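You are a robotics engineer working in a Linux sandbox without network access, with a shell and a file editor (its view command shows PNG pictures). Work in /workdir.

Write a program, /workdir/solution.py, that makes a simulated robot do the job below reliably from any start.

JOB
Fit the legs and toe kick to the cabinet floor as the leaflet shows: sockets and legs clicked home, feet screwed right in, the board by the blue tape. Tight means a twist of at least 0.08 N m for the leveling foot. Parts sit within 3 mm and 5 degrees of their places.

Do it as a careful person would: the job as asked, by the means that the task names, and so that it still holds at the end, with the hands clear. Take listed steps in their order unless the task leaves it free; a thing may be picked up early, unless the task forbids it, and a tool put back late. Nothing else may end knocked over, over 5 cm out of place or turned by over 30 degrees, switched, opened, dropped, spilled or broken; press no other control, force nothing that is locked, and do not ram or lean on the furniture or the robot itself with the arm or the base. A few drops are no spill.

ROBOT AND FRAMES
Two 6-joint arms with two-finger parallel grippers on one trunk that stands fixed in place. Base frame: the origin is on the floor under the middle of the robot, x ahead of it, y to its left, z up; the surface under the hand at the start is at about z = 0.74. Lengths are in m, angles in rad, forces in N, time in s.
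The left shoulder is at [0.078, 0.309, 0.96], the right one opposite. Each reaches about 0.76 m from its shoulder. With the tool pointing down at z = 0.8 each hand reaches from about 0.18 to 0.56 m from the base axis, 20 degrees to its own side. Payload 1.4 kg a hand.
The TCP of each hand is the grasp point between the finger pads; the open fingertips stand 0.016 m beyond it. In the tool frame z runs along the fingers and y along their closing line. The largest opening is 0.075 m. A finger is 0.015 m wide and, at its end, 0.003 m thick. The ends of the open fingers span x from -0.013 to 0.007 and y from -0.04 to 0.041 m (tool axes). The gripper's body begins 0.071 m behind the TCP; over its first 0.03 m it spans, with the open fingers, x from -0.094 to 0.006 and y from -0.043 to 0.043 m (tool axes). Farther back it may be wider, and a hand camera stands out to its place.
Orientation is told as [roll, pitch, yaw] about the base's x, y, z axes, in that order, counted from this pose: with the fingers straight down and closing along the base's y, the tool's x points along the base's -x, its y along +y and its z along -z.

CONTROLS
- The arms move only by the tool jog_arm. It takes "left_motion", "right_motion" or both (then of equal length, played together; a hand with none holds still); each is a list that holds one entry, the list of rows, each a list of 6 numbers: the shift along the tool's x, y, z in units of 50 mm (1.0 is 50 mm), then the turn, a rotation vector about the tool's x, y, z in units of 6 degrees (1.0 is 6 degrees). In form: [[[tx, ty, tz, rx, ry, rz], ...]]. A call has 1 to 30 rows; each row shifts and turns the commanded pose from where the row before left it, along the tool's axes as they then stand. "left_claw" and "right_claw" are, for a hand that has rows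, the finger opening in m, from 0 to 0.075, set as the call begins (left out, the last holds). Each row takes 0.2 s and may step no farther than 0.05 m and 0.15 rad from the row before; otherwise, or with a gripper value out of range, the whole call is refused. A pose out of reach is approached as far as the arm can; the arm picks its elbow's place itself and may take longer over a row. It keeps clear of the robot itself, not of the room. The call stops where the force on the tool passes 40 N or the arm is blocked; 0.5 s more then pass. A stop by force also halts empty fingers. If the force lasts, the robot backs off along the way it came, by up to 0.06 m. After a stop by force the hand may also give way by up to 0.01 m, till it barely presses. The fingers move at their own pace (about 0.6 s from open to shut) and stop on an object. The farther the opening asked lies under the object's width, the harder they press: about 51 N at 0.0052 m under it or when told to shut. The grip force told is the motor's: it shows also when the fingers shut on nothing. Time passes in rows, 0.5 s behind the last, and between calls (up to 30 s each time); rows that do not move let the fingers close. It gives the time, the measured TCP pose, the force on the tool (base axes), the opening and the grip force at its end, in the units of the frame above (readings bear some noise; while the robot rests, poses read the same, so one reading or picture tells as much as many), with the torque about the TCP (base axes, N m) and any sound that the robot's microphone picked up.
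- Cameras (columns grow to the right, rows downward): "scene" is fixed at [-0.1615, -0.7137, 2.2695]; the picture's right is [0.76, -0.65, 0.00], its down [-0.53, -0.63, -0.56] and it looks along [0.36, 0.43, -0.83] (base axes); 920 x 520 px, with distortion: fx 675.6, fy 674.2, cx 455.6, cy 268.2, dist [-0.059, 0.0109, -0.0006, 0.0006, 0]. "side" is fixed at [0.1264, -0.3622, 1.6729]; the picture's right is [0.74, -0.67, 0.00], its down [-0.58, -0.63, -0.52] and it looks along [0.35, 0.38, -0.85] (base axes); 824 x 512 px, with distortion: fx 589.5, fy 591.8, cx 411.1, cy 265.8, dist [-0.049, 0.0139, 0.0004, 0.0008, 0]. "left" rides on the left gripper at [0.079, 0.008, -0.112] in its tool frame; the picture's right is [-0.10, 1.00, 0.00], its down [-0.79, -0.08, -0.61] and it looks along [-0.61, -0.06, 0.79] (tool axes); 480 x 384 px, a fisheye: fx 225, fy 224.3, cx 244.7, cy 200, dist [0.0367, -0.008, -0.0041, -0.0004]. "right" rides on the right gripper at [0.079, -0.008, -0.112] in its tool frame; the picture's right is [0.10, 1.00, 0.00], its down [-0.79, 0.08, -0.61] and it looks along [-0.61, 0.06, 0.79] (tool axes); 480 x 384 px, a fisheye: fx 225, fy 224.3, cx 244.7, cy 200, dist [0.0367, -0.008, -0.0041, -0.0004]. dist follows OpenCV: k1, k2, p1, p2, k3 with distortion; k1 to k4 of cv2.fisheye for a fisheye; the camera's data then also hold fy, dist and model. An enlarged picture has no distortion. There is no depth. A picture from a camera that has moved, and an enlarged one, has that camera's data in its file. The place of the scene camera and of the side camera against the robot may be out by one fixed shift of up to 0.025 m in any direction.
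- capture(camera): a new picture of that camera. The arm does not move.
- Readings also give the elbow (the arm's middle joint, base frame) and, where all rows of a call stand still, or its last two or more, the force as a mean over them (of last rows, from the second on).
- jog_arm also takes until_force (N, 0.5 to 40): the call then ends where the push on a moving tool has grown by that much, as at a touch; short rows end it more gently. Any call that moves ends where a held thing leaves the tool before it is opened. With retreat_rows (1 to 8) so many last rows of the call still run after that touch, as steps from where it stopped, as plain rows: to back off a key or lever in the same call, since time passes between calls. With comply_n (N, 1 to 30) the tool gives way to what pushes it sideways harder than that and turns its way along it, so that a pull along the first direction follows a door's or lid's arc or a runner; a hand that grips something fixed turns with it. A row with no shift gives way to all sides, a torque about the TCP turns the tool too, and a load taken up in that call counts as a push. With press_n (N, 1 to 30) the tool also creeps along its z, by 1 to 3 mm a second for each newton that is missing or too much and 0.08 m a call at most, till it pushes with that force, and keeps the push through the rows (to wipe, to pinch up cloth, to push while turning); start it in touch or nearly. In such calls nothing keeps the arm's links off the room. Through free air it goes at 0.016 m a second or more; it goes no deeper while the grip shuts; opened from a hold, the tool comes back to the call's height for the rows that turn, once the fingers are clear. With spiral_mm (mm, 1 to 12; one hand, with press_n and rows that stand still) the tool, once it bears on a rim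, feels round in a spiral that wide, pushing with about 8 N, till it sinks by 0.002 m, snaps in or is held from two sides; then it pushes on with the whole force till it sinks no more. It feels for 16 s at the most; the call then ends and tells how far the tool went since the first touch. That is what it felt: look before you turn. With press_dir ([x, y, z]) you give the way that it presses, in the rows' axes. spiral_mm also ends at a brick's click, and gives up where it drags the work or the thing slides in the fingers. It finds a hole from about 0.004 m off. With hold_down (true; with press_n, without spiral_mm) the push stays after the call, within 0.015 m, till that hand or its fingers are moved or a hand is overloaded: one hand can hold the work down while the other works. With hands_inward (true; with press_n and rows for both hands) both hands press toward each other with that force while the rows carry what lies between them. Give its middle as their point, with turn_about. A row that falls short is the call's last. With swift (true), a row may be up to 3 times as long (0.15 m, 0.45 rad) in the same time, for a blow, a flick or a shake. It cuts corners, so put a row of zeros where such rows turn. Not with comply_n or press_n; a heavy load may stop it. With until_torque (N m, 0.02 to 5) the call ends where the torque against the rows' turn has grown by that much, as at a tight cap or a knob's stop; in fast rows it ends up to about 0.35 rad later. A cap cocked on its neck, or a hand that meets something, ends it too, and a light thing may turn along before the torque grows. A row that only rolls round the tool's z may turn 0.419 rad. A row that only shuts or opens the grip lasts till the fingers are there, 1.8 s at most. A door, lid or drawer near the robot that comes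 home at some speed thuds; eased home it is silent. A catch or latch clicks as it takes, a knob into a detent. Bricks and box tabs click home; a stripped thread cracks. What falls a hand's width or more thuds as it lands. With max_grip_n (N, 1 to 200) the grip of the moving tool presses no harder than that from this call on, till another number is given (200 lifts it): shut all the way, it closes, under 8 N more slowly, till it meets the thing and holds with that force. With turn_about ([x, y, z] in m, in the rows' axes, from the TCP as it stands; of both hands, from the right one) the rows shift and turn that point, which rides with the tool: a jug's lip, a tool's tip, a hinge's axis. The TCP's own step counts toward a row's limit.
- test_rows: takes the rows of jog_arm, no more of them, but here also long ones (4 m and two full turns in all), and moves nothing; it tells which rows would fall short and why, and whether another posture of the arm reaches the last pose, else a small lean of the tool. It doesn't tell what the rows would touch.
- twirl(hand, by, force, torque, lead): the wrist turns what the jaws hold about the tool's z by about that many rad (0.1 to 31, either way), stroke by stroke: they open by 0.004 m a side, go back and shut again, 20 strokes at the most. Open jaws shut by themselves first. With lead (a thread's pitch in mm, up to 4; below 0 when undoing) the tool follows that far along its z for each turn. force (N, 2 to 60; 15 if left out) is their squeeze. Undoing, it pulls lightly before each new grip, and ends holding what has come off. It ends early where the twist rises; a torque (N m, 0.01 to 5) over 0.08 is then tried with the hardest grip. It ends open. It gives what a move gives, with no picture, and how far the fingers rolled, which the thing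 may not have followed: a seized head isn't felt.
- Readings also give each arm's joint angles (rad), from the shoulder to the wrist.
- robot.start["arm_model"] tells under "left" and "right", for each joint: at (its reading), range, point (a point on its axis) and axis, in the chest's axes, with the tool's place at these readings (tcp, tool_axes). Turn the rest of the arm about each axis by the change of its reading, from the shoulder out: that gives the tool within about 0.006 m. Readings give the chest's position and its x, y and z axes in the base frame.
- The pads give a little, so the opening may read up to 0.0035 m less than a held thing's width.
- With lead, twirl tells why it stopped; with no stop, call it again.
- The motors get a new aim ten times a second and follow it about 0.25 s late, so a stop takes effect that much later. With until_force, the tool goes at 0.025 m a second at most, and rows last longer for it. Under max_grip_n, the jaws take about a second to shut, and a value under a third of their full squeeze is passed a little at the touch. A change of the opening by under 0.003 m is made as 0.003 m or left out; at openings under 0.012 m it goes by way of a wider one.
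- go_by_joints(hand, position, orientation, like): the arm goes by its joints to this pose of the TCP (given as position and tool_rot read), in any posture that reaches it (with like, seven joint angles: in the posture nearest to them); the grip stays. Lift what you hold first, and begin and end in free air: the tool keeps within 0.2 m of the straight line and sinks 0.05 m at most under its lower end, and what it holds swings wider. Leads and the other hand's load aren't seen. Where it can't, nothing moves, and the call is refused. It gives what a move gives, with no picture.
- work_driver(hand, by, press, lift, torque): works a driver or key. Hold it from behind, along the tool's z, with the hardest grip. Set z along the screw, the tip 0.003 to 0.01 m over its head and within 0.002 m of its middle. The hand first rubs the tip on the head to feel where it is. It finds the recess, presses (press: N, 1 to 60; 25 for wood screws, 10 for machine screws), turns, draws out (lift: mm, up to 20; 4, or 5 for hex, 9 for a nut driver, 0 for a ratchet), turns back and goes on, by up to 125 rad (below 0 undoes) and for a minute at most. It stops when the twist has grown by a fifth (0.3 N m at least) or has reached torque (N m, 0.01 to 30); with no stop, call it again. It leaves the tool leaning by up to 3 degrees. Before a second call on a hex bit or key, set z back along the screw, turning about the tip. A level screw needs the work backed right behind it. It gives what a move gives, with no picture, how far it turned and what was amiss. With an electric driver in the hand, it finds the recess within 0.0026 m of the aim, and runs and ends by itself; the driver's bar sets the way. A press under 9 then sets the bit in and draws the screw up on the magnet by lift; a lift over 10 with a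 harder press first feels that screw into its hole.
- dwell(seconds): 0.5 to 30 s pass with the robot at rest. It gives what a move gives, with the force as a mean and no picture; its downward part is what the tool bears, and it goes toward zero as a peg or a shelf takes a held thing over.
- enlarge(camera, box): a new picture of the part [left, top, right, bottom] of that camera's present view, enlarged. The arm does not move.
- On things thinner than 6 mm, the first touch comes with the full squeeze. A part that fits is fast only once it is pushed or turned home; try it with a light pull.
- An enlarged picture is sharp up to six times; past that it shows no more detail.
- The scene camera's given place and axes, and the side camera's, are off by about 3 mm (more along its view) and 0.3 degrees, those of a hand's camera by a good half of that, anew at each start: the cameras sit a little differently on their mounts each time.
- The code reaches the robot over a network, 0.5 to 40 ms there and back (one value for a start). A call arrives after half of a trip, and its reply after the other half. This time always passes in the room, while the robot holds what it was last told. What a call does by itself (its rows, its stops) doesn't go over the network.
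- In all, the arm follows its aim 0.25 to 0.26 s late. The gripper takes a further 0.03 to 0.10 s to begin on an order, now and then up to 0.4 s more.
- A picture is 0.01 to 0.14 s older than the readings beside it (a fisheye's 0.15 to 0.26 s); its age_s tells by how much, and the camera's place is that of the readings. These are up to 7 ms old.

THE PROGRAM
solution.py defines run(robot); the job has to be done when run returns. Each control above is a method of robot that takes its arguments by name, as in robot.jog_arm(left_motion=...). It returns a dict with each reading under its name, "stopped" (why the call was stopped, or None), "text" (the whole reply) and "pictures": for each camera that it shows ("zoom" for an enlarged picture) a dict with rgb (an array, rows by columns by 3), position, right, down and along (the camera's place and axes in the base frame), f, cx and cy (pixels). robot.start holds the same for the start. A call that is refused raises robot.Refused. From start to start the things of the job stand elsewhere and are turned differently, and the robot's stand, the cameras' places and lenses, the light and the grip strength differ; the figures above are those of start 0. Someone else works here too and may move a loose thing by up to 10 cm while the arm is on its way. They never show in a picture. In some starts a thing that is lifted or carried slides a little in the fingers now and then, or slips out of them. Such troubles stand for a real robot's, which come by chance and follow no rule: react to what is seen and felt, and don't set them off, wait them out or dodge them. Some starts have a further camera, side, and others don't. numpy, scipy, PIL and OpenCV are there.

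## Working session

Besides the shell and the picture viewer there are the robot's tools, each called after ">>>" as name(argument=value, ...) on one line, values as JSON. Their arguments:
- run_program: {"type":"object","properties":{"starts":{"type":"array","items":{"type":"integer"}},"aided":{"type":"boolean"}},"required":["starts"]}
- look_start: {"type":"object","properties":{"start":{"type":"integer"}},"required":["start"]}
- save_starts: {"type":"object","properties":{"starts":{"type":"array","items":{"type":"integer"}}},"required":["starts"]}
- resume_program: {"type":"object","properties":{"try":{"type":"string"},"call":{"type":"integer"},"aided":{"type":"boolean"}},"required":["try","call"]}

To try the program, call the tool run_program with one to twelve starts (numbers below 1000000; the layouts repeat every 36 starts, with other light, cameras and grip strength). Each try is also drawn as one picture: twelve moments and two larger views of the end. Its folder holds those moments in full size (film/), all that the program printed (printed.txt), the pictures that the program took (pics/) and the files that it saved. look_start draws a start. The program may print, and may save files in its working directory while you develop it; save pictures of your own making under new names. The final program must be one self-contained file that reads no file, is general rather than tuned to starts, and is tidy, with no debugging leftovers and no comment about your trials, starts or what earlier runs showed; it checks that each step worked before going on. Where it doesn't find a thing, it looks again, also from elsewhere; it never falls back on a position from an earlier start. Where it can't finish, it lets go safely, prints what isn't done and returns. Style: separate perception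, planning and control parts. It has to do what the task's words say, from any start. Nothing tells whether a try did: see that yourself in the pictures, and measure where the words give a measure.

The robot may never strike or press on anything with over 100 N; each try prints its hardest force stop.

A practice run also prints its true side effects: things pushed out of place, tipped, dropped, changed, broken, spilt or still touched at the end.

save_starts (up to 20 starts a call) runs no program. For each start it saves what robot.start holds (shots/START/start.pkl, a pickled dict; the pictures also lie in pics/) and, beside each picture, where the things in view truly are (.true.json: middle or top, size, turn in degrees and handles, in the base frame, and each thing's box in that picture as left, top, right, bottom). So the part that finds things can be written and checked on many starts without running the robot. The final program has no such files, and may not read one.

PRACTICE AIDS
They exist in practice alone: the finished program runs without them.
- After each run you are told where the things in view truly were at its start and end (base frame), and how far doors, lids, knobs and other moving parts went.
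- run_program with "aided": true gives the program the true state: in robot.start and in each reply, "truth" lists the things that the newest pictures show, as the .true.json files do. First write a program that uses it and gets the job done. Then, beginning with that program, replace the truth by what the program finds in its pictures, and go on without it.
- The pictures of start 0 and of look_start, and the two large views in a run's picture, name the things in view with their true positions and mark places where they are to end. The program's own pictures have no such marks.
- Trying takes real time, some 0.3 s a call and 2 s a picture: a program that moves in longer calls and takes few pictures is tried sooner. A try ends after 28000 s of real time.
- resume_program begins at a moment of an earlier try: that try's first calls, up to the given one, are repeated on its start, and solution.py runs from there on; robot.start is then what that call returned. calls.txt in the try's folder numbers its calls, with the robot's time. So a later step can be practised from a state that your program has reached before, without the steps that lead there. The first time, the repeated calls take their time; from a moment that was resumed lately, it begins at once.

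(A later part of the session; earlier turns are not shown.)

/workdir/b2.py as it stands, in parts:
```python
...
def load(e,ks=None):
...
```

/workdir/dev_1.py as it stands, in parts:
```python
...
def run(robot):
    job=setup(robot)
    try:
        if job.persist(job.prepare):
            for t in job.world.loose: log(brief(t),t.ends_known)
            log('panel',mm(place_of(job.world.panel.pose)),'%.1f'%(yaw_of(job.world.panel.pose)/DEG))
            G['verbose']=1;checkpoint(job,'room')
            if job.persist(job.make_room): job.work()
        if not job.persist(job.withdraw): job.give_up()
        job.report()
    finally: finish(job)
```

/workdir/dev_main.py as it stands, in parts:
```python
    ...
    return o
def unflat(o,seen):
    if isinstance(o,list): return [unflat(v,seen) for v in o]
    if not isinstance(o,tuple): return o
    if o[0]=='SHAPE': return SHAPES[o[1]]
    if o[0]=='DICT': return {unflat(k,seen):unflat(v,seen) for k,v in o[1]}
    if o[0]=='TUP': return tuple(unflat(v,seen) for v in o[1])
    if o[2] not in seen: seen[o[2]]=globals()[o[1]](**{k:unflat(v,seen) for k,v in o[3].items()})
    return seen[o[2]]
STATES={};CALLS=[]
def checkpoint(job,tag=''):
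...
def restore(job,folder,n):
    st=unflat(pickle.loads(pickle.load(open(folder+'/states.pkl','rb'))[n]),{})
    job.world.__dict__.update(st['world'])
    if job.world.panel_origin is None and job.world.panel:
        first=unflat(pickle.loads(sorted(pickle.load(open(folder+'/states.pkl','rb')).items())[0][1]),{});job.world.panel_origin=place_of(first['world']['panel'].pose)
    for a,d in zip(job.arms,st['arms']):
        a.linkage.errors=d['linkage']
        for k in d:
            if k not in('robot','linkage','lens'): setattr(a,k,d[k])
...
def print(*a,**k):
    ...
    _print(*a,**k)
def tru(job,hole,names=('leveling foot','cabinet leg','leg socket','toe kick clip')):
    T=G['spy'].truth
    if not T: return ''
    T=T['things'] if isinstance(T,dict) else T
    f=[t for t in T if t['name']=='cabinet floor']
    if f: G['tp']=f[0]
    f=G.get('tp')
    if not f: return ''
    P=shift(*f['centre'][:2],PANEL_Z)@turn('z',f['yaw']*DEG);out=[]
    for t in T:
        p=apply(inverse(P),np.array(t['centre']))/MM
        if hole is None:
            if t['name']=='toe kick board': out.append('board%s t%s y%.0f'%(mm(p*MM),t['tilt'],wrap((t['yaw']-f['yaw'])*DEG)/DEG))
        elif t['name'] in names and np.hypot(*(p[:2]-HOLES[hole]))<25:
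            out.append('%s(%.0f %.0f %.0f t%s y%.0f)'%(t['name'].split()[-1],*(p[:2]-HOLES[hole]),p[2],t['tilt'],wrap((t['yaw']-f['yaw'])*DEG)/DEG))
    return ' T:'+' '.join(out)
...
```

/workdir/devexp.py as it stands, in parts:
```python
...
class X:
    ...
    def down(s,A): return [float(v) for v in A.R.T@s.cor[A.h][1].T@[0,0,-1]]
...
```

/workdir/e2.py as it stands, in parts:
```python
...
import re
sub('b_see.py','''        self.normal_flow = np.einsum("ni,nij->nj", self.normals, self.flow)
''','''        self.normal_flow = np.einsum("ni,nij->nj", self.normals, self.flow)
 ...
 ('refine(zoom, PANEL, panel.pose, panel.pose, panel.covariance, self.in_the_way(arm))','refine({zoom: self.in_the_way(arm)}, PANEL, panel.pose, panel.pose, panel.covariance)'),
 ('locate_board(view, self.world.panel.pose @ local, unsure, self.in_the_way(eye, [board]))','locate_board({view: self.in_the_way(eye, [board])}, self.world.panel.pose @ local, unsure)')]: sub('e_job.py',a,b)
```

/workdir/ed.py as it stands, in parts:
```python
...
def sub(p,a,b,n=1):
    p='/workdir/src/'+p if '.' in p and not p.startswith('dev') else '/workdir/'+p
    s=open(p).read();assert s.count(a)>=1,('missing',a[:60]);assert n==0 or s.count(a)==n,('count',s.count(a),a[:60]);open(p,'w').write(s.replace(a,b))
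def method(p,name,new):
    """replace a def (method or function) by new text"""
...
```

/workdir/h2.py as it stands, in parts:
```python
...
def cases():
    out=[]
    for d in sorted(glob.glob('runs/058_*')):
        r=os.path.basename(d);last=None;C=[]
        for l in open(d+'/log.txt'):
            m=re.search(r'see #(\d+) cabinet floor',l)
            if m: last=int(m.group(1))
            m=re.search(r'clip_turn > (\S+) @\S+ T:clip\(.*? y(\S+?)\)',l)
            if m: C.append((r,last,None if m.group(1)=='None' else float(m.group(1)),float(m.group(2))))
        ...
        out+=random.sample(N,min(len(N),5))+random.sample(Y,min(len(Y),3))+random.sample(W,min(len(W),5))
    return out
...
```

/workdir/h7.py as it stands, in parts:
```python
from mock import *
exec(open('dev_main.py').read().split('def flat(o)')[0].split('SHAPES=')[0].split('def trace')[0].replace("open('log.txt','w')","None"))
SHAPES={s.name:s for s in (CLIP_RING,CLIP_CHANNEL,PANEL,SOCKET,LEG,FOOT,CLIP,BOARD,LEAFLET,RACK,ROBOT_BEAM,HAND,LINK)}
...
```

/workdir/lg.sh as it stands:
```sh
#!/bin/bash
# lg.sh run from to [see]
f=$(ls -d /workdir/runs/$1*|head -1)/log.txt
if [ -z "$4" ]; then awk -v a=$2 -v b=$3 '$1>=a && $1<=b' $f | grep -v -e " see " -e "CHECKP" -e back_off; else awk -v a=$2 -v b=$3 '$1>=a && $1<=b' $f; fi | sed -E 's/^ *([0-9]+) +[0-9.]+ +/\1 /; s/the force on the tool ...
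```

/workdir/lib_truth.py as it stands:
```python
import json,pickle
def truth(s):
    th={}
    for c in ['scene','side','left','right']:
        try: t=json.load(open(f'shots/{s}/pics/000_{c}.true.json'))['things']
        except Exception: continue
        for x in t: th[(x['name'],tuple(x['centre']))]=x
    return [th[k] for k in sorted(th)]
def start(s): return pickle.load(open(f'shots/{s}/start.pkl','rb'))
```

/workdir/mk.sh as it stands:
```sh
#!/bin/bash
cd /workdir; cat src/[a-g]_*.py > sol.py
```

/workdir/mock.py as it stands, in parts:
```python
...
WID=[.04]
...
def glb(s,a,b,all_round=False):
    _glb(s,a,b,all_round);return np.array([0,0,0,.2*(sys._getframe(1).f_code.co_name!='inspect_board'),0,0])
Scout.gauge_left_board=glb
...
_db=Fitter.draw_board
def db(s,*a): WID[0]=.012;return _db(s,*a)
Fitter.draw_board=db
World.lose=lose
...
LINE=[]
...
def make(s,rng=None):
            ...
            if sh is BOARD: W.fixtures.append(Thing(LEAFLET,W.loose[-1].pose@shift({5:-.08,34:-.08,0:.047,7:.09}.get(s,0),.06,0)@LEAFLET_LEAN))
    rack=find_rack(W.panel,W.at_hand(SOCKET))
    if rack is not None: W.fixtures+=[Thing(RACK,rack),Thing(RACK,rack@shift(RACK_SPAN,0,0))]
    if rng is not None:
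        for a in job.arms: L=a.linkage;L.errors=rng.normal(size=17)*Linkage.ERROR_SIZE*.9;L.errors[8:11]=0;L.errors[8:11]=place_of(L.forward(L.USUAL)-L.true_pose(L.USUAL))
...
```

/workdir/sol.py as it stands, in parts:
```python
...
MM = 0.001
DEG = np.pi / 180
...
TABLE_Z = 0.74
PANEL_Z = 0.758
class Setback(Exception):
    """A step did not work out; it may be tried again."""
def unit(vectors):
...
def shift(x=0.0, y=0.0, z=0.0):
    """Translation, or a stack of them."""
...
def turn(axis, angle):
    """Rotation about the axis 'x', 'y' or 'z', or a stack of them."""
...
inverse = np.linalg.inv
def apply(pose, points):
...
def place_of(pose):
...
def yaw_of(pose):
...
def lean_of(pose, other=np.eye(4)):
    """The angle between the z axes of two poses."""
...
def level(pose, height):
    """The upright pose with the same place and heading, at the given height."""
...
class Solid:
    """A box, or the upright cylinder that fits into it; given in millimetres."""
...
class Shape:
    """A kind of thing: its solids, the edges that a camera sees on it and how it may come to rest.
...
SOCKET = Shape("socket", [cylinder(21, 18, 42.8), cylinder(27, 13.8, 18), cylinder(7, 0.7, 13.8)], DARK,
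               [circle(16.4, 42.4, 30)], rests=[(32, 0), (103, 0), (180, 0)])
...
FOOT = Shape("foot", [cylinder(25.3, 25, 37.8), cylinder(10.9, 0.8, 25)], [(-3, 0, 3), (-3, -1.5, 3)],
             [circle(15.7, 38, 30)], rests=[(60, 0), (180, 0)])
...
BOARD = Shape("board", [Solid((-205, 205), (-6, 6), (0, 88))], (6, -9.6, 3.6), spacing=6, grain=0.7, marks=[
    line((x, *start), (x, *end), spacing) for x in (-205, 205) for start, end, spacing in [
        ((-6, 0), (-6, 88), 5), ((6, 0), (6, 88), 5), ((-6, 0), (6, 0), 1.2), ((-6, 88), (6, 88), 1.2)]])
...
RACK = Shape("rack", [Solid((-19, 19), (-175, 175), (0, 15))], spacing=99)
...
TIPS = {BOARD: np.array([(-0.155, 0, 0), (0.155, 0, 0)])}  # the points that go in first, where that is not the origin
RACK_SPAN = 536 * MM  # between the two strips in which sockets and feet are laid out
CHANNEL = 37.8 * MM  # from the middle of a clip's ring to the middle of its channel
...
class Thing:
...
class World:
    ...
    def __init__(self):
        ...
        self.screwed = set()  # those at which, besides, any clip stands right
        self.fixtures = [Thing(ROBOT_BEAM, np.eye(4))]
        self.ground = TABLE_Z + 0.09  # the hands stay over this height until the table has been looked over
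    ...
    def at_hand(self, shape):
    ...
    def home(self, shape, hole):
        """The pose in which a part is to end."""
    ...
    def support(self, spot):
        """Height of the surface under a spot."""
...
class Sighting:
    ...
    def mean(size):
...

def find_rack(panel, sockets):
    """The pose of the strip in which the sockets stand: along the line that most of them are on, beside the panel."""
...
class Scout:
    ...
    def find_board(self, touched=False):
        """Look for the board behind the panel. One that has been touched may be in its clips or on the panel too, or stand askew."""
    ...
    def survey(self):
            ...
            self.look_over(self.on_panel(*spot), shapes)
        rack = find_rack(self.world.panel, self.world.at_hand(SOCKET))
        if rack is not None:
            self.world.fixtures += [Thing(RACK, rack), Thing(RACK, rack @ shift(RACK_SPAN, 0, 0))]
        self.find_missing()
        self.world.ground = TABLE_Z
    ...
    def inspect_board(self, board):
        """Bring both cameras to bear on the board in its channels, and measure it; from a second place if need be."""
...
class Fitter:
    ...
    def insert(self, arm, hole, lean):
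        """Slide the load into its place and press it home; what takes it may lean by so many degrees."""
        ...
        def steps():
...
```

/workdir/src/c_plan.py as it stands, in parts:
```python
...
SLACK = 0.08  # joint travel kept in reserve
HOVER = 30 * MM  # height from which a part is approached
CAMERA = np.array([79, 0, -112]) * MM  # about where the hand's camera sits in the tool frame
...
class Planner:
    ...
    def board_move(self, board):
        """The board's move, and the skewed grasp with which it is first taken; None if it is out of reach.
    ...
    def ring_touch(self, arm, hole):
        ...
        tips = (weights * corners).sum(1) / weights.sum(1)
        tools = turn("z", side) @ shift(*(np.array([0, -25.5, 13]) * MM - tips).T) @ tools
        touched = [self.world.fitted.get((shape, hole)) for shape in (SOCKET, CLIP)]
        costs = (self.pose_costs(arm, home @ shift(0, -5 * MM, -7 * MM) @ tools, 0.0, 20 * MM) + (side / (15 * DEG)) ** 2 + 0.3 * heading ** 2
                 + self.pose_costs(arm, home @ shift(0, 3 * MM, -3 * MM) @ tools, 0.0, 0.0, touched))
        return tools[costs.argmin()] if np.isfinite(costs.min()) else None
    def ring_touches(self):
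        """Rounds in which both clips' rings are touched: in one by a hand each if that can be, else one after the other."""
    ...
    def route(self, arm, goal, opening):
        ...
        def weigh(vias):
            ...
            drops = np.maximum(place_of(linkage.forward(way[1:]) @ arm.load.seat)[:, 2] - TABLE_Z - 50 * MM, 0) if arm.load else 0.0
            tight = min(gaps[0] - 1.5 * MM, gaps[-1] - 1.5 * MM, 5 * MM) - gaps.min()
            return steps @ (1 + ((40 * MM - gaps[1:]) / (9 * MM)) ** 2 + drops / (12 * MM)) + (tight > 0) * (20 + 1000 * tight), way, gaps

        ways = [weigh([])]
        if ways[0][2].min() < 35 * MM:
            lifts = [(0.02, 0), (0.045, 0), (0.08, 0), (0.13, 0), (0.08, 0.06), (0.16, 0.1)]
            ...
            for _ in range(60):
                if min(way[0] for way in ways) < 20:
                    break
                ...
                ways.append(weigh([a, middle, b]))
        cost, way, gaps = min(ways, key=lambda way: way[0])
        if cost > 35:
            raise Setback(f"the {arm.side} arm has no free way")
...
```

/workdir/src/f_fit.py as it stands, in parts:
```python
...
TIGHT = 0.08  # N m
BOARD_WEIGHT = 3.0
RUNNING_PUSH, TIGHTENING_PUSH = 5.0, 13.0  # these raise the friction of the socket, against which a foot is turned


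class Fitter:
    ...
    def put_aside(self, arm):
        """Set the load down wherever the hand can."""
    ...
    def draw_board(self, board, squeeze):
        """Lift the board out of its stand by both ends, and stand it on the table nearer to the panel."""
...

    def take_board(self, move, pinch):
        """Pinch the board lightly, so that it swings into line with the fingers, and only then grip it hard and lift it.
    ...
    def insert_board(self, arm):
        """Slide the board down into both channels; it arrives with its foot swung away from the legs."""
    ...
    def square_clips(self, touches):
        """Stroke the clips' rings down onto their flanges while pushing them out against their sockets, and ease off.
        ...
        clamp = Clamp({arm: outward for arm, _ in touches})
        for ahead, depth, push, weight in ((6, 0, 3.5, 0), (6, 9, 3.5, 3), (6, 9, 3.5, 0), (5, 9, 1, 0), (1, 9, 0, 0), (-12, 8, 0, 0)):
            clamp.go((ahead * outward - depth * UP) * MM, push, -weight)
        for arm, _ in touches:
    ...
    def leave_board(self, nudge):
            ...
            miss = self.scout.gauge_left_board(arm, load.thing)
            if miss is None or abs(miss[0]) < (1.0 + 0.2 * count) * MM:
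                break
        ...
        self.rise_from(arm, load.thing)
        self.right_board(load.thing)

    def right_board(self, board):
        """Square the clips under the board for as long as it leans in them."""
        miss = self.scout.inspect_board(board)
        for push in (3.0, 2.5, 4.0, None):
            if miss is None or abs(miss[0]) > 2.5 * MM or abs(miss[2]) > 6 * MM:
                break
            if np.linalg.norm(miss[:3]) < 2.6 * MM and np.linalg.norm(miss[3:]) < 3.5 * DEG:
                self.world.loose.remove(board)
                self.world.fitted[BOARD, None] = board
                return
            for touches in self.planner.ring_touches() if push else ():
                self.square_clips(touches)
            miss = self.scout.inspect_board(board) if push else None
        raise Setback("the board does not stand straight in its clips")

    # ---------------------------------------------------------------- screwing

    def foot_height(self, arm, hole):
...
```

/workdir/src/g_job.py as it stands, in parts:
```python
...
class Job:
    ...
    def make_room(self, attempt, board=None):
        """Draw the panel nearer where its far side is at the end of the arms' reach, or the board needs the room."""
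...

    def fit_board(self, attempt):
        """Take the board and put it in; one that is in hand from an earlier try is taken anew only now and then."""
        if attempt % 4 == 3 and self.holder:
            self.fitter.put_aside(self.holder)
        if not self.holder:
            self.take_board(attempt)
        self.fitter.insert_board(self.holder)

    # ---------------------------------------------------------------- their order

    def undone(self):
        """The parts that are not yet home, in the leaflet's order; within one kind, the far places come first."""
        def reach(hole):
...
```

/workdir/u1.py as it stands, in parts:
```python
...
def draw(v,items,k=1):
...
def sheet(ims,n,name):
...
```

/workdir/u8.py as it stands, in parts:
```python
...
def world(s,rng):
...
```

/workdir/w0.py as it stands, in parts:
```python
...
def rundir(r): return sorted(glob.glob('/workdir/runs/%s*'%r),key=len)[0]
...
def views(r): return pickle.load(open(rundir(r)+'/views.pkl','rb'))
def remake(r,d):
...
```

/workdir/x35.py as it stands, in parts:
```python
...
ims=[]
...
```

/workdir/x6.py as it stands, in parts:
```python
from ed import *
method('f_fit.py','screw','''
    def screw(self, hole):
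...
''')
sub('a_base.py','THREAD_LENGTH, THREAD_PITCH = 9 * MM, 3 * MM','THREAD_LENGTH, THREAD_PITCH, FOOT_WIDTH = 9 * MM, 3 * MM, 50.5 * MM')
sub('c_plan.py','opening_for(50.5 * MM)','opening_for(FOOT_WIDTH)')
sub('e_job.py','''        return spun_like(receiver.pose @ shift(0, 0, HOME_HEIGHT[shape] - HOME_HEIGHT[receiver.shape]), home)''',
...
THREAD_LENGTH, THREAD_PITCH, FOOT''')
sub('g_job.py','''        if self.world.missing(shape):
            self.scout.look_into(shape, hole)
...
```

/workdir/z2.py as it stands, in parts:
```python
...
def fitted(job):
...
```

```bash
cd /workdir; python - <<'EOF'
import sys;sys.path.insert(0,'/workdir')
from ed import *
sub('c_plan.py','''            tight = min(gaps[0] - 1.5 * MM, gaps[-1] - 1.5 * MM, 5 * MM) - gaps.min()
            return steps @ (1 + ((40 * MM - gaps[1:]) / (9 * MM)) ** 2 + drops / (12 * MM)) + (tight > 0) * (20 + 1000 * tight), way, gaps
''','''            from_ends = np.minimum(np.cumsum(steps), steps.sum() - np.cumsum(steps))
            wanted = np.minimum(min(gaps[0], gaps[-1]) + from_ends / 3, ROUTE_GAP)
            nearness = ((40 * MM - gaps[1:]) / (9 * MM)) ** 2 + (np.maximum(wanted - gaps[1:], 0) / MM) ** 2
            tight = min(gaps[0] - 1.5 * MM, gaps[-1] - 1.5 * MM, 5 * MM) - gaps.min()
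            return max(tight, 0), steps @ (1 + nearness + drops / (12 * MM)), way, gaps
''')
sub('c_plan.py','''        if ways[0][2].min() < 35 * MM:''','''        if ways[0][3].min() < 35 * MM:''')
sub('c_plan.py','''                if min(way[0] for way in ways) < 20:''','''                if min(way[0] for way in ways) == 0:''')
sub('c_plan.py','''        cost, way, gaps = min(ways, key=lambda way: way[0])
        if cost > 35:''','''        tight, _, way, gaps = min(ways, key=lambda way: way[:2])
        if tight > 8 * MM:''')
sub('c_plan.py','''HOVER = 30 * MM''','''ROUTE_GAP = 23 * MM  # room that a travelling arm wants, for it sags and cuts corners
HOVER = 30 * MM''')
EOF
./mk.sh; (python h8.py "[21,0]" > m0.txt &  python h8.py "[12,19]" > m1.txt; wait); cat m0.txt m1.txt
```

```text
21 15 ["<<Setback: the fingers slid off the board's ends.>>"]
0 15 ["<<Setback: the fingers slid off the board's ends.>>"]
0 87 [(5, 0), (10, 0), (15, 0), (20, 1), (25, 3)] h nan len 0.51
1 33 [(5, 0), (10, 0), (15, 0), (20, 2), (25, 6)] h 90 len 0.42
[]
12 15 ["<<Setback: the fingers slid off the board's ends.>>"]
19 15 ["<<Setback: the fingers slid off the board's ends.>>"]
0 82 [(5, 0), (10, 0), (15, 0), (20, 0), (25, 1)] h nan len 0.49
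1 32 [(5, 0), (10, 1), (15, 1), (20, 2), (25, 8)] h 87 len 0.42
[(5, 'carry')]
```

```bash
cd /workdir; python - <<'EOF'
import sys;sys.path.insert(0,'/workdir')
from ed import *
sub('f_fit.py','''        for ahead, depth, push, weight in ((6, 0, 3.5, 0), (6, 9, 3.5, 3), (6, 9, 3.5, 0), (5, 9, 1, 0), (1, 9, 0, 0), (-12, 8, 0, 0)):
''','''        for ahead, depth, push, weight in RING_STROKE:
''')
sub('f_fit.py','''BOARD_WEIGHT = 3.0
''','''BOARD_WEIGHT = 3.0
# A fingertip's stroke on the back of a clip's ring: millimetres outward and down, then newtons outward and down.
RING_STROKE = [(6, 1.5, 3.5, 0), (6, 8, 3.5, 3), (6, 8, 3.5, 0), (5, 8, 1, 0), (1, 8, 0, 0), (-12, 7, 0, 0)]
''')
sub('c_plan.py','np.array([0, -25.5, 13])','np.array([0, -25.5, 12])')
sub('c_plan.py','shift(0, -5 * MM, -7 * MM) @ tools','shift(0, -5 * MM, -6 * MM) @ tools')
sub('c_plan.py','shift(0, 3 * MM, -3 * MM) @ tools','shift(0, 3 * MM, -2 * MM) @ tools')
sub('f_fit.py','''            if miss is None or abs(miss[0]) < (1.0 + 0.2 * count) * MM:''','''            if miss is None or abs(miss[0]) < (1.2 + 0.2 * count) * MM:''')
sub('f_fit.py','''        self.right_board(load.thing)
''','''        if not self.right_board(load.thing):
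            raise Setback("the board stands off its place")
''')
method('f_fit.py','right_board','''    def right_board(self, board):
        """Square the clips under the board for as long as it leans in them; returns whether it then stands in its place."""
        for count in range(4):
            for touches in self.planner.ring_touches() if count else ():
                self.square_clips(touches)
            miss = self.scout.inspect_board(board)
            if miss is None:
                raise Setback("the board can't be made out in its clips")
            if abs(miss[1]) < 2.3 * MM and abs(miss[3]) < 3.5 * DEG:
                break
        else:
            raise Setback("the board leans in its clips")
        if np.linalg.norm(miss[:3]) < 2.8 * MM:
            self.world.loose.remove(board)
            self.world.fitted[BOARD, None] = board
        return (BOARD, None) in self.world.fitted
''')
method('g_job.py','take_board','''    def take_board(self, board, attempt):
        """Take the board; one that no hand can take from behind the panel is first drawn nearer."""
        for drawn in (False, True):
            plan = self.planner.board_move(board)
            if plan and self.fitter.take_board(*plan):
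                return
            if drawn or self.world.support(place_of(board.pose)) == PANEL_Z:
                raise Setback("the board could not be taken")
            self.make_room(0, board)
            self.fitter.draw_board(self.scout.find_board(touched=attempt > 0), 10 + attempt)
            board = self.scout.find_board(touched=True)
''')
method('g_job.py','fit_board','''    def fit_board(self, attempt):
        """Take the board and put it in. After a setback it may be in its clips already; if in hand, it is taken anew now and then."""
        if attempt % 4 == 3 and self.holder:
            self.fitter.put_aside(self.holder)
        if not self.holder:
            board = self.scout.find_board(touched=attempt > 0)
            miss = place_of(inverse(self.world.home(BOARD, None)) @ board.pose)
            if (np.abs(miss) < np.array([15, 6, 6]) * MM).all() and self.fitter.right_board(board):
                return
            self.take_board(board, attempt)
        self.fitter.insert_board(self.holder)
''')
EOF
grep -n Setback runs/058_start115/log.txt | head; ./lg.sh 058_start115 $(grep "fingers' way" runs/058_start115/log.txt | head -1 | awk '{print $1-16, $1+50}') 1 | cut -c1-130
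```

```text
235: 333  618.0 PRINT Setback: something is in the fingers' way to the clip.
245: 343  654.6 PRINT Setback: something is in the fingers' way to the clip.
263: 375  750.8 PRINT Setback: something is in the fingers' way to the clip.
273: 385  786.8 PRINT Setback: something is in the fingers' way to the clip.
294: 412  841.5 PRINT Setback: the left arm fell short of its goal.
1009:1118 1925.0 PRINT Setback: the clip does not come round to its place.
1056:1180 2010.2 PRINT Setback: the clip does not come round to its place.
1103:1242 2095.6 PRINT Setback: the clip does not come round to its place.
1150:1304 2181.2 PRINT Setback: the clip does not come round to its place.
1197:1366 2266.9 PRINT Setback: the clip does not come round to its place.
318 see #139 clip m0.69 d0.69 v0.78 [-0.2 -1.3 -0.0][0.0 -0.0 -0.2]
320 see #140 clip m0.61 d0.61 v0.69 [0.1 -0.1 -0.2][0.0 -0.0 -0.0]
320 close_in > [-0.2 0.5 1.6][-0.1 -0.2 -0.1]
327 CHECKPOINT clip left tape-side
327 find_missing
330 take left clip@[596.7 183.8 755.3]/0 c9.5 lean20 al20 final
332 see #143 clip m0.78 d0.78 v0.86 [-0.5 0.4 0.3][0.1 -0.0 -0.1]
333 !force 
333 PRINT Setback: something is in the fingers' way to the clip.
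333 back_off left
336 back_off right
338 check_panel
340 see #144 panel m0.99 d0.99 v0.78 [0.2 -2.7 -0.2][-0.3 0.0 -0.4]
340 check_panel > [378.5 383.0 757.8]-43.9
340 CHECKPOINT clip left tape-side
340 take left clip@[596.2 184.2 755.5]/0 c12.7 lean20 al20 final
342 see #145 clip m0.76 d0.76 v0.83 [-0.5 1.8 -0.3][0.1 0.0 0.2]
343 !force 
343 PRINT Setback: something is in the fingers' way to the clip.
343 back_off left
346 back_off right
348 check_panel
350 see #146 panel m0.99 d0.99 v0.77 [-0.0 1.0 -0.4][-0.2 0.1 0.1]
350 check_panel > [378.5 384.1 757.6]-43.8
350 CHECKPOINT clip left tape-side
350 rake clip@[595.8 186.0 755.2]/0 right
354 see #147 clip m0.84 d0.84 v0.84 [-3.0 -2.2 -3.4][-0.2 0.1 -0.4]
356 see #148 clip m0.93 d0.87 v0.77 [-1.6 2.6 0.1][-0.1 0.2 0.0]
358 see #149 clip m0.96 d0.91 v0.79 [-0.4 1.9 -0.2][-0.1 0.1 -0.4]
360 see #150 clip m0.97 d0.91 v0.79 [1.6 1.7 0.1][-0.0 -0.0 -1.1]
360 close_in > [0.5 -0.7 2.0][0.5 -0.8 1.3]
367 CHECKPOINT clip left tape-side
367 find_missing
372 take left clip@[563.0 150.5 755.1]/0 c16.6 lean20 al20 final
374 see #153 clip m0.77 d0.77 v0.88 [0.3 -0.2 0.1][0.0 0.0 -0.1]
375 !force 
375 PRINT Setback: something is in the fingers' way to the clip.
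375 back_off left
378 back_off right
380 check_panel
382 see #154 panel m0.99 d0.99 v0.78 [0.2 -1.4 -0.3][-0.3 0.0 -0.2]
382 check_panel > [378.7 382.7 757.7]-44.0
382 CHECKPOINT clip left tape-side
382 take left clip@[563.3 150.3 755.2]/0 c14.6 lean20 al20 final
```

```bash
cd /workdir; python w0.py 058_start115 "[141,143,144,145,150,153]" 3 380; python h6.py 058_start115 333;  ./lg.sh 058_start115 383 440 | cut -c1-130
```

```text
333 left steer {'until_force': 10} 8
[594. 179. 794.] [0.22 1.22 0.65 0.99 1.66 0.34] 3 mm 0.6 deg
[594. 179. 788.] [0.22 1.22 0.67 0.97 1.66 0.34] 6 mm 0.0 deg
[594. 179. 782.] [0.22 1.23 0.68 0.95 1.66 0.34] 6 mm 0.0 deg
[594. 179. 776.] [0.22 1.23 0.69 0.93 1.66 0.34] 6 mm 0.0 deg
[594. 179. 771.] [0.22 1.24 0.71 0.92 1.66 0.34] 6 mm 0.0 deg
[594. 179. 765.] [0.22 1.24 0.71 0.9  1.66 0.34] 6 mm 0.0 deg
[594. 179. 765.] [0.22 1.24 0.71 0.9  1.66 0.34] 0 mm 0.0 deg
[594. 179. 765.] [0.22 1.24 0.71 0.9  1.66 0.34] 0 mm 0.0 deg
{'ed': "stopped in row 8 (left hand): the force on the tool changed by as much as was asked; the commanded pose now lies on the row's line, as far along as the tool got", 'position': [0.5924, 0.1807, 0.7701], 'tool_rot': [-0.002, -0.295, 0.126], 'force': [-0.1, -0.4, 1.8], 'mean force': [0.45, 0.13, 10.92], 'wrist_torque': [0.08, 0.05, 0.01], 'width': 0.061, 'gripper_force': 0.0, 'joint angles': [0.223, 1.236, 0.0, 0.71, 0.918, 1.669, 0.337], 'elbow': [0.3227, 0.2399, 1.047], "joints allow a turn about the tool's z of": [2.443, -1.745]}
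385 !force 
385 PRINT Setback: something is in the fingers' way to the clip.
390 check_panel
393 check_panel > [378.8 383.4 757.8]-43.9
393 take left clip@[564.3 151.3 755.3]/0 c15.5 lean36 al36 final
408 close_in > [2.8 0.2 1.8][-0.1 -0.6 -0.0]
409 grip > w 49.6
411 seat 0.0 True [-1.5 0.3 0.7][0.2 -0.3 0.3] T[7.0 -1.6 -1.5] t2/3
411 insert left left tape-side 1.2000
412 PRINT Setback: the left arm fell short of its goal.
416 check_panel
419 check_panel > [381.1 386.3 760.7]-43.8
419 put_aside left
419 set_down left
424 seat 0.2 True [-0.2 0.3 0.3][3.8 -0.0 5.6] T[8.8 1.4 0.3] t1/1
427 !force 
427 let_go left 0.0710
432 take left clip@[359.7 289.8 772.8]/1 c7.5 lean1 al0 final
436 close_in > [-0.6 0.4 0.2][-0.2 -0.1 0.2]
437 grip > w 48.5
439 seat 0.0 True [-0.2 -0.5 -0.1][-0.1 -0.0 0.0] T[8.1 2.5 -0.2] t0/1
439 insert left left tape-side 1.2000
```

View /workdir/v/a.png

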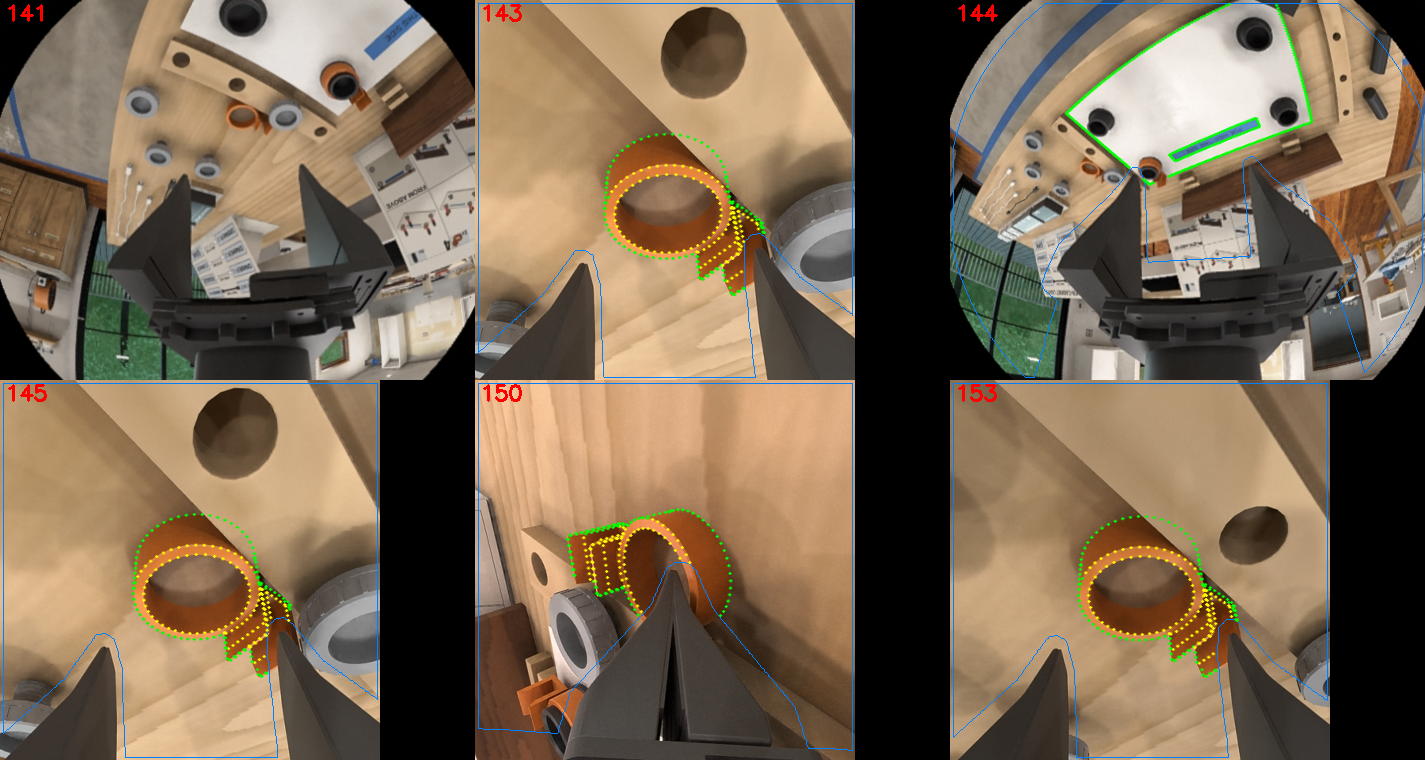

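```bash
cd /workdir; cat > h9.py <<'EOF'
from w0 import *
t=open('dev_main.py').read();exec(t[t.index('def unflat'):t.index('STATES={}')])
r='058_start115';S=pickle.load(open(rundir(r)+'/states.pkl','rb'));V=views(r);ims=[]
RK=Shape("rack", [Solid((-19, 19), (-175, 175), (0, 15))], spacing=5)
for n,k in ((327,143),(340,144),(367,153)):
    W=unflat(pickle.loads(S[n]),{})['world'];d=[d for d in V if d['pic']==k][0];v,sh,o=remake(r,d)
    ims.append(draw(v,[(RK,t.pose,[]) for t in W['fixtures'] if t.shape is RACK],(420 if k!=144 else 420)/v.size[1]))
    print([(place_of(inverse(W['panel'].pose)@t.pose)/MM).round(1) for t in W['fixtures'] if t.shape is RACK],[yaw_of(inverse(W['panel'].pose)@t.pose)/DEG for t in W['fixtures'] if t.shape is RACK])
sheet(ims,3,'a')
EOF
python h9.py
```

```text
[array([-290.8,   26.8,  -18. ]), array([245.1,  15.4, -18. ])] [np.float64(-1.226358157040521), np.float64(-1.226358157040521)]
[array([-293. ,   26.6,  -16.9]), array([243. ,  19. , -18.4])] [np.float64(-0.8105459215604764), np.float64(-0.8105459215604764)]
[array([-292.1,   26.4,  -18. ]), array([243.8,  17.6, -18. ])] [np.float64(-0.9419343723313681), np.float64(-0.9419343723313681)]
```

View /workdir/v/a.png

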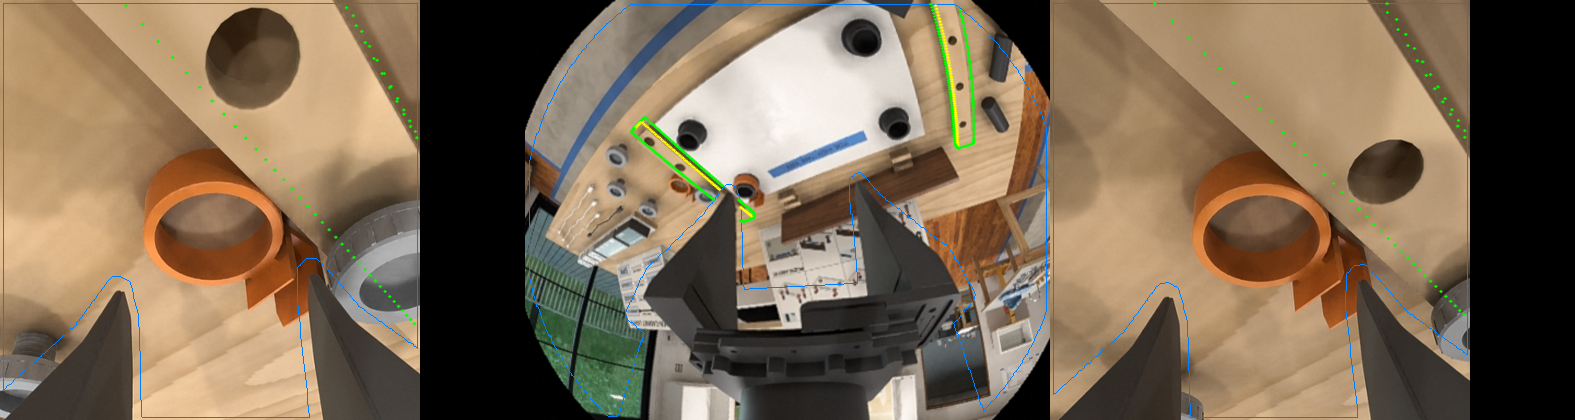

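```bash
cd /workdir; cat > h9.py <<'EOF'
from w0 import *
from lib_truth import truth
t=open('dev_main.py').read();exec(t[t.index('def unflat'):t.index('STATES={}')])
for d in sorted(glob.glob('runs/058_*')):
    S=pickle.load(open(d+'/states.pkl','rb'));W=unflat(pickle.loads(S[min(S)]),{})['world'];R=[t.pose for t in W['fixtures'] if t.shape is RACK]
    s=int(d.split('start')[1]);T=truth(s%36)
    so=np.array([t['centre'] for t in T if t['name']=='leg socket' and t['tilt']==0 and t['centre'][2]>.7625]);fe=np.array([t['centre'] for t in T if t['name']=='leveling foot'])
    print(s,[round(x/MM,1) for t in W['loose'] if t.shape is FOOT and abs(x:=apply(inverse(R[1]),t.middle)[0])<.012] if R else None,
      'true sockets',(apply(inverse(R[0]),so)[:,0]/MM).round(1),'feet',[round(x/MM,1) for x in apply(inverse(R[1]),fe)[:,0] if abs(x)<.012])
EOF
python h9.py | sed 's/np.float64//g'
```

```text
110 [(6.9)] true sockets [3.6 3.4 3.1] feet [(3.6)]
113 [(6.4)] true sockets [ 2.8  1.7  0.6 -0.5] feet [(1.7)]
115 [(4.2)] true sockets [8.1 7.8 8.2 8.6] feet [(8.2)]
116 [(4.3), (3.6)] true sockets [4.5 4.3 4.1 3.9] feet [(5.5), (4.3)]
125 [(11.2)] true sockets [11.  11.2 11.3] feet [(10.9)]
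144 [(10.0)] true sockets [3.3 0.8] feet [(8.2)]
165 [(5.5), (5.4)] true sockets [7.2 7.6] feet [(6.9), (7.2)]
172 [(2.6)] true sockets [5.7 6.  6.3] feet [(4.4)]
48 [(7.7), (-1.7)] true sockets [5.3 5.8 6.3 6.8] feet [(5.3), (-2.0)]
55 [(5.8), (6.2)] true sockets [3.3 4.1 4.9 5.6] feet [(3.3), (4.8)]
71 [(3.9)] true sockets [ 0.8  0.3 -0.8] feet [(-0.2)]
95 [] true sockets [6.  6.  5.9] feet []
```

```bash
cd /workdir; python - <<'EOF'
import sys;sys.path.insert(0,'/workdir')
from ed import *
method('b_see.py','find_rack','''def find_strips(panel, sockets, feet):
    """The poses of the two strips beside the panel: one along the line that most sockets stand on, the other under some feet."""
    spots = [apply(inverse(panel.pose), thing.middle)[:2] for thing in sockets if lean_of(thing.pose) < 0.1]
    most, strips = 0, []
    for first, second in itertools.permutations([spot for spot in spots if abs(spot[0]) < 0.3], 2):
        along = unit(second - first)
        votes = sum(abs((spot - first) @ [along[1], -along[0]]) < 4 * MM for spot in spots)
        if along[1] > np.cos(9 * DEG) and votes > most:
            middle = first + along * (25 * MM - first[1])
            strip = level(panel.pose @ shift(*middle) @ turn("z", -np.arcsin(along[0])), TABLE_Z)
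            spans = [span for foot in feet if abs((span := apply(inverse(strip), foot.middle)[0]) - STRIP_SPAN) < 9 * MM]
            most, strips = votes, [strip, strip @ shift(np.mean([STRIP_SPAN, *spans, *spans]))]
    return strips
''')
sub('e_job.py','''        rack = find_rack(self.world.panel, self.world.at_hand(SOCKET))
        if rack is not None:
            self.world.fixtures += [Thing(RACK, rack), Thing(RACK, rack @ shift(RACK_SPAN, 0, 0))]
''','''        strips = find_strips(self.world.panel, self.world.at_hand(SOCKET), self.world.at_hand(FOOT))
        self.world.fixtures += [Thing(RACK, strip) for strip in strips]
''')
sub('a_base.py','RACK_SPAN = 536 * MM','STRIP_SPAN = 540 * MM')
sub('a_base.py','Solid((-19, 19), (-175, 175), (0, 15))','Solid((-20, 20), (-175, 175), (0, 15))')
sub('mock.py' if 0 else 'dev_1.py','checkpoint(job,\'room\')','checkpoint(job,\'room\')')
EOF
python - <<'EOF'
s=open('/workdir/mock.py').read()
s=s.replace("""    rack=find_rack(W.panel,W.at_hand(SOCKET))
    if rack is not None: W.fixtures+=[Thing(RACK,rack),Thing(RACK,rack@shift(RACK_SPAN,0,0))]
""","""    W.fixtures+=[Thing(RACK,p) for p in find_strips(W.panel,W.at_hand(SOCKET),W.at_hand(FOOT))]
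""").replace("def db(s,*a): WID[0]=.012;return _db(s,*a)","def db(s,*a): WID[0]=.012;return _db(s,*a)\nClamp.closure=0").replace("return np.array([0,0,0,.2*(sys._getframe(1).f_code.co_name!='inspect_board'),0,0])","return np.array([0,0,0,.2*(not any(x.startswith('Bsq') for x in LINE)),0,0])")
open('/workdir/mock.py','w').write(s)
EOF
./mk.sh; grep -n "identify_askew\|RACK\b" sol.py | cut -c1-140; (python mock.py "[7,17]" > m0.txt &  python mock.py "[0,23]" > m1.txt; wait); cat m0.txt m1.txt
```

```text
251:RACK = Shape("rack", [Solid((-20, 20), (-175, 175), (0, 15))], spacing=99)
842:def identify_askew(view, shapes, spot, support, others):
1867:        return [thing for thing in things if thing not in without and thing.shape not in (PANEL, RACK, LEAFLET)]
1944:        self.world.fixtures += [Thing(RACK, strip) for strip in strips]
7 fit 15 n607 t1310 RAKE-clipl54/35 RAKE-clipl40/35 RAKE-clipl40/35 Bl x1 p10 sk0 ln0 Bsql Bsql 115s
17 fit 15 n560 t1236 Bl x1 p0 sk0 ln0 Bsql Bsql 41s
0 fit 15 n615 t1357 Pulll20/19 RAKE-legl40/80 Bl x-2 p20 sk26 ln1 Bdraw Bl x-1 p20 sk14 ln1 Bsqlr 66s
23 fit 15 n648 t1442 Pulll20/31 RAKE-legl60/80 Bl x-1 p10 sk32 ln2 Bdraw Bl x-0 p10 sk20 ln1 Bsqlr 97s
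```

```bash
cd /workdir; cat runs/05[0-9]_*/log.txt runs/04[0-9]_*/log.txt 2>/dev/null | grep -o "Setback: .*" | sed -E 's/\(.*//' | sort | uniq -c | sort -rn | head -40; grep -l "slipped" runs/0[3-5]*/log.txt | tr '\n' ' '; grep -ln "identify_askew" *.py src_bak*/*.py | tr '\n' ' '
```

```text
     27 Setback: the board does not stand straight in its clips.
     25 Setback: the clip does not come round to its place.
     15 Setback: no socket is at hand.
     12 Setback: the board slipped out of the hand.
      8 Setback: the left arm did not get through 
      8 Setback: the board in the hand can't be made out.
      7 Setback: the cabinet floor is not where it was.
      7 Setback: the board is not to be seen.
      6 Setback: the fingertips slid off the board's ends.
      5 Setback: the board is not in its channels.
      4 Setback: something is in the fingers' way to the clip.
      4 Setback: no clip could be brought to its place.
      4 Setback: a leg is not where it was.
      3 Setback: the right arm fell short of its goal.
      3 Setback: the right arm did not get through 
      3 Setback: a foot is not where it was.
      3 Setback: a clip lies otherwise than it seemed.
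      2 Setback: the leg did not go right home.
      2 Setback: the left hand can't reach its end of the board.
      2 Setback: the left arm fell short of its goal.
      2 Setback: the foot did not go right home.
      2 Setback: the fingers slid off the board's ends.
      2 Setback: the board sits awry in the hand.
      2 Setback: something is in the fingers' way to the leg.
      2 Setback: something is in the fingers' way to the board.
      2 Setback: a leg lies otherwise than it seemed.
      1 Setback: the leg did not come up with the hand.
      1 Setback: the hand has strayed from the foot.
      1 Setback: the foot is not where the hand can take it.
      1 Setback: the foot does not follow its thread.
      1 Setback: the board could not be taken.
      1 Setback: a socket is not where it was.
      1 Setback: a foot lies otherwise than it seemed.
      1 Setback: a clip is not where it was.
runs/032_start10/log.txt runs/039_start10/log.txt runs/039_start15/log.txt runs/039_start28/log.txt runs/039_start5/log.txt runs/044_start46/log.txt runs/044_start51/log.txt runs/044_start64/log.txt runs/047_start10/log.txt runs/052_start90/log.txt sol.py solution.py src_bak10/b_see.py src_bak11/b_see.py src_bak12/b_see.py src_bak13/b_see.py src_bak14/b_see.py src_bak15/b_see.py src_bak8/b_see.py src_bak9/b_see.py 
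```

```bash
cd /workdir; grep -c thud runs/0[3-5]*/log.txt | grep -v ":0" | tr '\n' ' '; echo; grep -h "slipped" runs/0[3-5]*/log.txt | awk '{$1="";$2="";print}' | sort | uniq -c; grep -n -B14 -A6 -m1 "Setback" runs/058_start110/log.txt | cut -c1-170
```

```text
runs/031_start23/log.txt:1 runs/058_start110/log.txt:2 runs/058_start55/log.txt:1 
      1   PRINT CRASH Setback('the board slipped out of the hand') [('STEP', 2920), ('g', 2718), ('take_board', 2338), ('check_hold', 2092)]
     18   PRINT Setback: the board slipped out of the hand.
50-  99  158.5 let_go left 0.0620
51- 104  164.7       see #58 cabinet floor m1.00 d1.00 v0.30 [0.2 -0.5 1.1][0.2 0.0 0.0]
52- 105  164.7       see #59 socket m1.00 d0.87 v1.00 [0.0 0.5 0.6][-0.4 -0.2 0.0]
53- 105  164.7     height_of_fitted > h 0.6 T:socket(-0 1 9 t1 y-48)
54- 105  164.7 CHECKPOINT socket left tape-side
55- 105  164.7 take left socket@[273.0 341.5 761.5]/0 c0.2 lean0 al0 final
56- 107  170.9       see #60 socket m0.91 d0.91 v1.00 [0.8 -0.7 0.3][-0.0 -0.0 -0.0]
57- 109  173.4       see #61 socket m0.92 d0.92 v1.00 [0.0 -0.7 -0.5][-0.0 0.0 -0.0]
58- 109  173.4     close_in > [1.2 1.2 0.1][0.1 -0.4 0.1]
59- 110  175.2     grip > w 40.0
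60- 112  177.3       see #62 socket m0.91 d0.87 v0.59 [0.6 0.5 0.2][-0.6 2.7 -0.0]
61- 112  177.3    seat 0.0 True [-0.7 0.4 -0.5][0.1 -0.1 0.0]  T[-0.8 -2.7 0.6] t0/0
62- 112  177.3 insert left left tape-side 0.5000
63- 113  178.9       ! 4 (left hand): the held thing left the tool; the commanded p | None 
64: 113  178.9 PRINT Setback: the left arm did not get through (stopped in row 4 (left hand): the held thing left the tool; the commanded pose is now the measured one).
65- 113  178.9 back_off left
66- 114  179.7       !  | thud [[2.1, 0.5, -0.2]]
67- 115  180.4       !  | thud [[1.7, 0.4, 0.0]]
68- 115  180.4 back_off right
69- 117  181.9 check_panel
70- 119  185.7       see #63 cabinet floor m1.00 d1.00 v0.90 [-0.8 1.4 1.1][-0.2 0.1 0.1]
```

```bash
cd /workdir; for f in $(grep -l "left the tool" runs/0*/log.txt); do echo $f $(grep -B8 -m1 "left the tool" $f | grep -E "take|insert|set_down|board" | tail -1 | cut -c1-70) $(grep -c "! .*left the tool" $f) "|" $(tail -1 $(dirname $f)/printed.txt | cut -c1-60); done; ls runs | grep -c .; python h6.py 058_start110 113
```

```text
runs/025_start3/log.txt 325 368.1 take right clip@[545.8 -374.2 754.1]/0 c7.5 lean0 al0 stag 2 | t 408 n 348 fitted 5
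runs/029_start0/log.txt 1271 1800.4 see #558 board m0.83 d0.83 v0.35 [0.6 -0.7 -0.3][-0. 2 | t 1904 n 1320 fitted 14
runs/029_start3/log.txt 269 357.6 insert left left tape-side 0.5000 1 | t 1879 n 1353 fitted 15
runs/031_start0/log.txt 273 387.9 set_down right 2 | t 653 n 471 fitted 5
runs/031_start23/log.txt 371 556.9 insert left left tape-side 0.5000 1 | t 2044 n 1422 fitted 9
runs/031_start5/log.txt 226 316.1 insert right right tape-side 0.5000 1 | t 903 n 615 fitted 9
runs/032_start10/log.txt 273 405.1 take_board right board@[670.7 19.0 783.8]/0 c17.1 lean50 a 2 | t 512 n 335 fitted 12
runs/032_start11/log.txt 196 265.1 insert left left tape-side 0.5000 1 | t 502 n 374 fitted 13
runs/039_start10/log.txt 239 384.5 take_board right board@[671.5 18.9 783.9]/0 c10.8 lean40 a 1 | t 535 n 307 fitted 12
runs/039_start23/log.txt 252 405.6 take_board left board@[696.6 147.6 784.1]/0 c12.6 lean20 a 1 | t 756 n 527 fitted 13
runs/039_start27/log.txt 229 368.9 take_board left board@[698.1 7.8 784.0]/0 c16.2 lean40 al4 1 | t 791 n 541 fitted 13
runs/039_start28/log.txt 255 451.3 take_board left board@[670.8 122.5 784.0]/0 c10.5 lean20 a 1 | t 943 n 591 fitted 13
runs/039_start5/log.txt 326 511.2 gauge_held_board > [-5.1 0.2 -0.6][-1.2 0.1 0.2] F[-5. 1 | t 606 n 378 fitted 12
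runs/044_start46/log.txt 247 391.0 PINCH 8 0.25 w 24.4 22.4 hand [-0.3 -0.4 7.7] board [(784, 3 | t 703 n 431 fitted 12
runs/044_start51/log.txt 327 496.4 PINCH 22 0.3 w 19.2 19.0 hand [0.4 -5.1 2.8] board [(784, 4 | t 768 n 468 fitted 12
runs/044_start54/log.txt 273 450.7 take_board left board@[667.6 119.1 783.9]/0 c7.1 lean20 al 1 | t 887 n 578 fitted 13
runs/044_start64/log.txt 312 535.3 PINCH 22 0.15 w 19.4 18.4 hand [0.5 -3.5 3.8] board [(784, 4 | t 836 n 486 fitted 12
runs/047_start10/log.txt 242 384.5 take_board right board@[671.0 18.0 783.9]/0 c10.5 lean40 a 1 | CRASH Setback('the board slipped out of the hand') [('STEP',
runs/048_start10/log.txt 2 | t 486 n 316 fitted 12
runs/049_start10/log.txt 2 | t 483 n 315 fitted 12
runs/052_start80/log.txt 170 288.8 set_down right 1 | t 761 n 409 fitted 12
runs/053_start87/log.txt 237 364.9 find_board > [14.4 200.8 -18.3][0.1 0.0 1.3] T:board[1 1 | t 384 n 256 fitted 12
runs/054_start87/log.txt 1 | t 398 n 272 fitted 12
runs/058_start110/log.txt 112 177.3 insert left left tape-side 0.5000 1 | t 1874 n 1192 fitted 3
runs/058_start125/log.txt 298 438.5 take left leg@[-111.3 662.8 765.0]/91 c3.6 lean41 al50 fin 2 | t 1611 n 1102 fitted 11
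runs/058_start172/log.txt 373 639.5 insert left left tape-side 0.5000 2 | t 4287 n 2440 fitted 14
runs/058_start95/log.txt 412 619.7 insert left left tape-side 0.5000 2 | t 2040 n 1352 fitted 15
163
113 left travel {} 14
[271. 341. 822.] [-0.16  0.18  2.31  0.67  1.61 -0.  ] 12 mm 0.5 deg
[271. 341. 842.] [-0.16  0.13  2.28  0.76  1.61 -0.  ] 20 mm 0.0 deg
[277. 339. 854.] [-0.15  0.12  2.23  0.81  1.61 -0.  ] 14 mm 0.7 deg
[302. 332. 855.] [-0.11  0.2   2.13  0.83  1.61 -0.  ] 26 mm 2.5 deg
[326. 324. 854.] [-0.07  0.28  2.03  0.85  1.61 -0.  ] 25 mm 2.5 deg
[346. 315. 851.] [-0.03  0.35  1.94  0.86  1.6  -0.01] 22 mm 2.2 deg
[364. 305. 848.] [ 0.    0.42  1.86  0.88  1.6  -0.01] 21 mm 2.0 deg
[382. 294. 843.] [ 0.04  0.48  1.78  0.89  1.6  -0.01] 21 mm 2.0 deg
[402. 279. 837.] [ 0.08  0.57  1.68  0.91  1.6  -0.01] 26 mm 2.5 deg
[419. 263. 829.] [ 0.12  0.64  1.59  0.93  1.6  -0.01] 25 mm 2.4 deg
[431. 249. 822.] [ 0.15  0.7   1.51  0.94  1.6  -0.01] 19 mm 1.8 deg
[440. 239. 816.] [ 0.17  0.75  1.46  0.95  1.6  -0.01] 15 mm 1.4 deg
[440. 239. 816.] [ 0.17  0.75  1.46  0.95  1.6  -0.01] 0 mm 0.0 deg
[440. 239. 816.] [ 0.17  0.75  1.46  0.95  1.6  -0.01] 0 mm 0.0 deg
{'ed': 'stopped in row 4 (left hand): the held thing left the tool; the commanded pose is now the measured one', 'position': [0.2976, 0.3328, 0.8551], 'tool_rot': [0.037, 0.016, 0.112], 'force': [-2.1, -1.1, -0.6], 'wrist_torque': [-0.02, -0.02, -0.01], 'width': 0.0, 'gripper_force': 40.1, 'joint angles': [-0.112, 0.185, 0.0, 2.145, 0.829, 1.607, 0.0], 'elbow': [0.1279, 0.3079, 1.2191], "joints allow a turn about the tool's z of": [2.094, -2.094]}
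```

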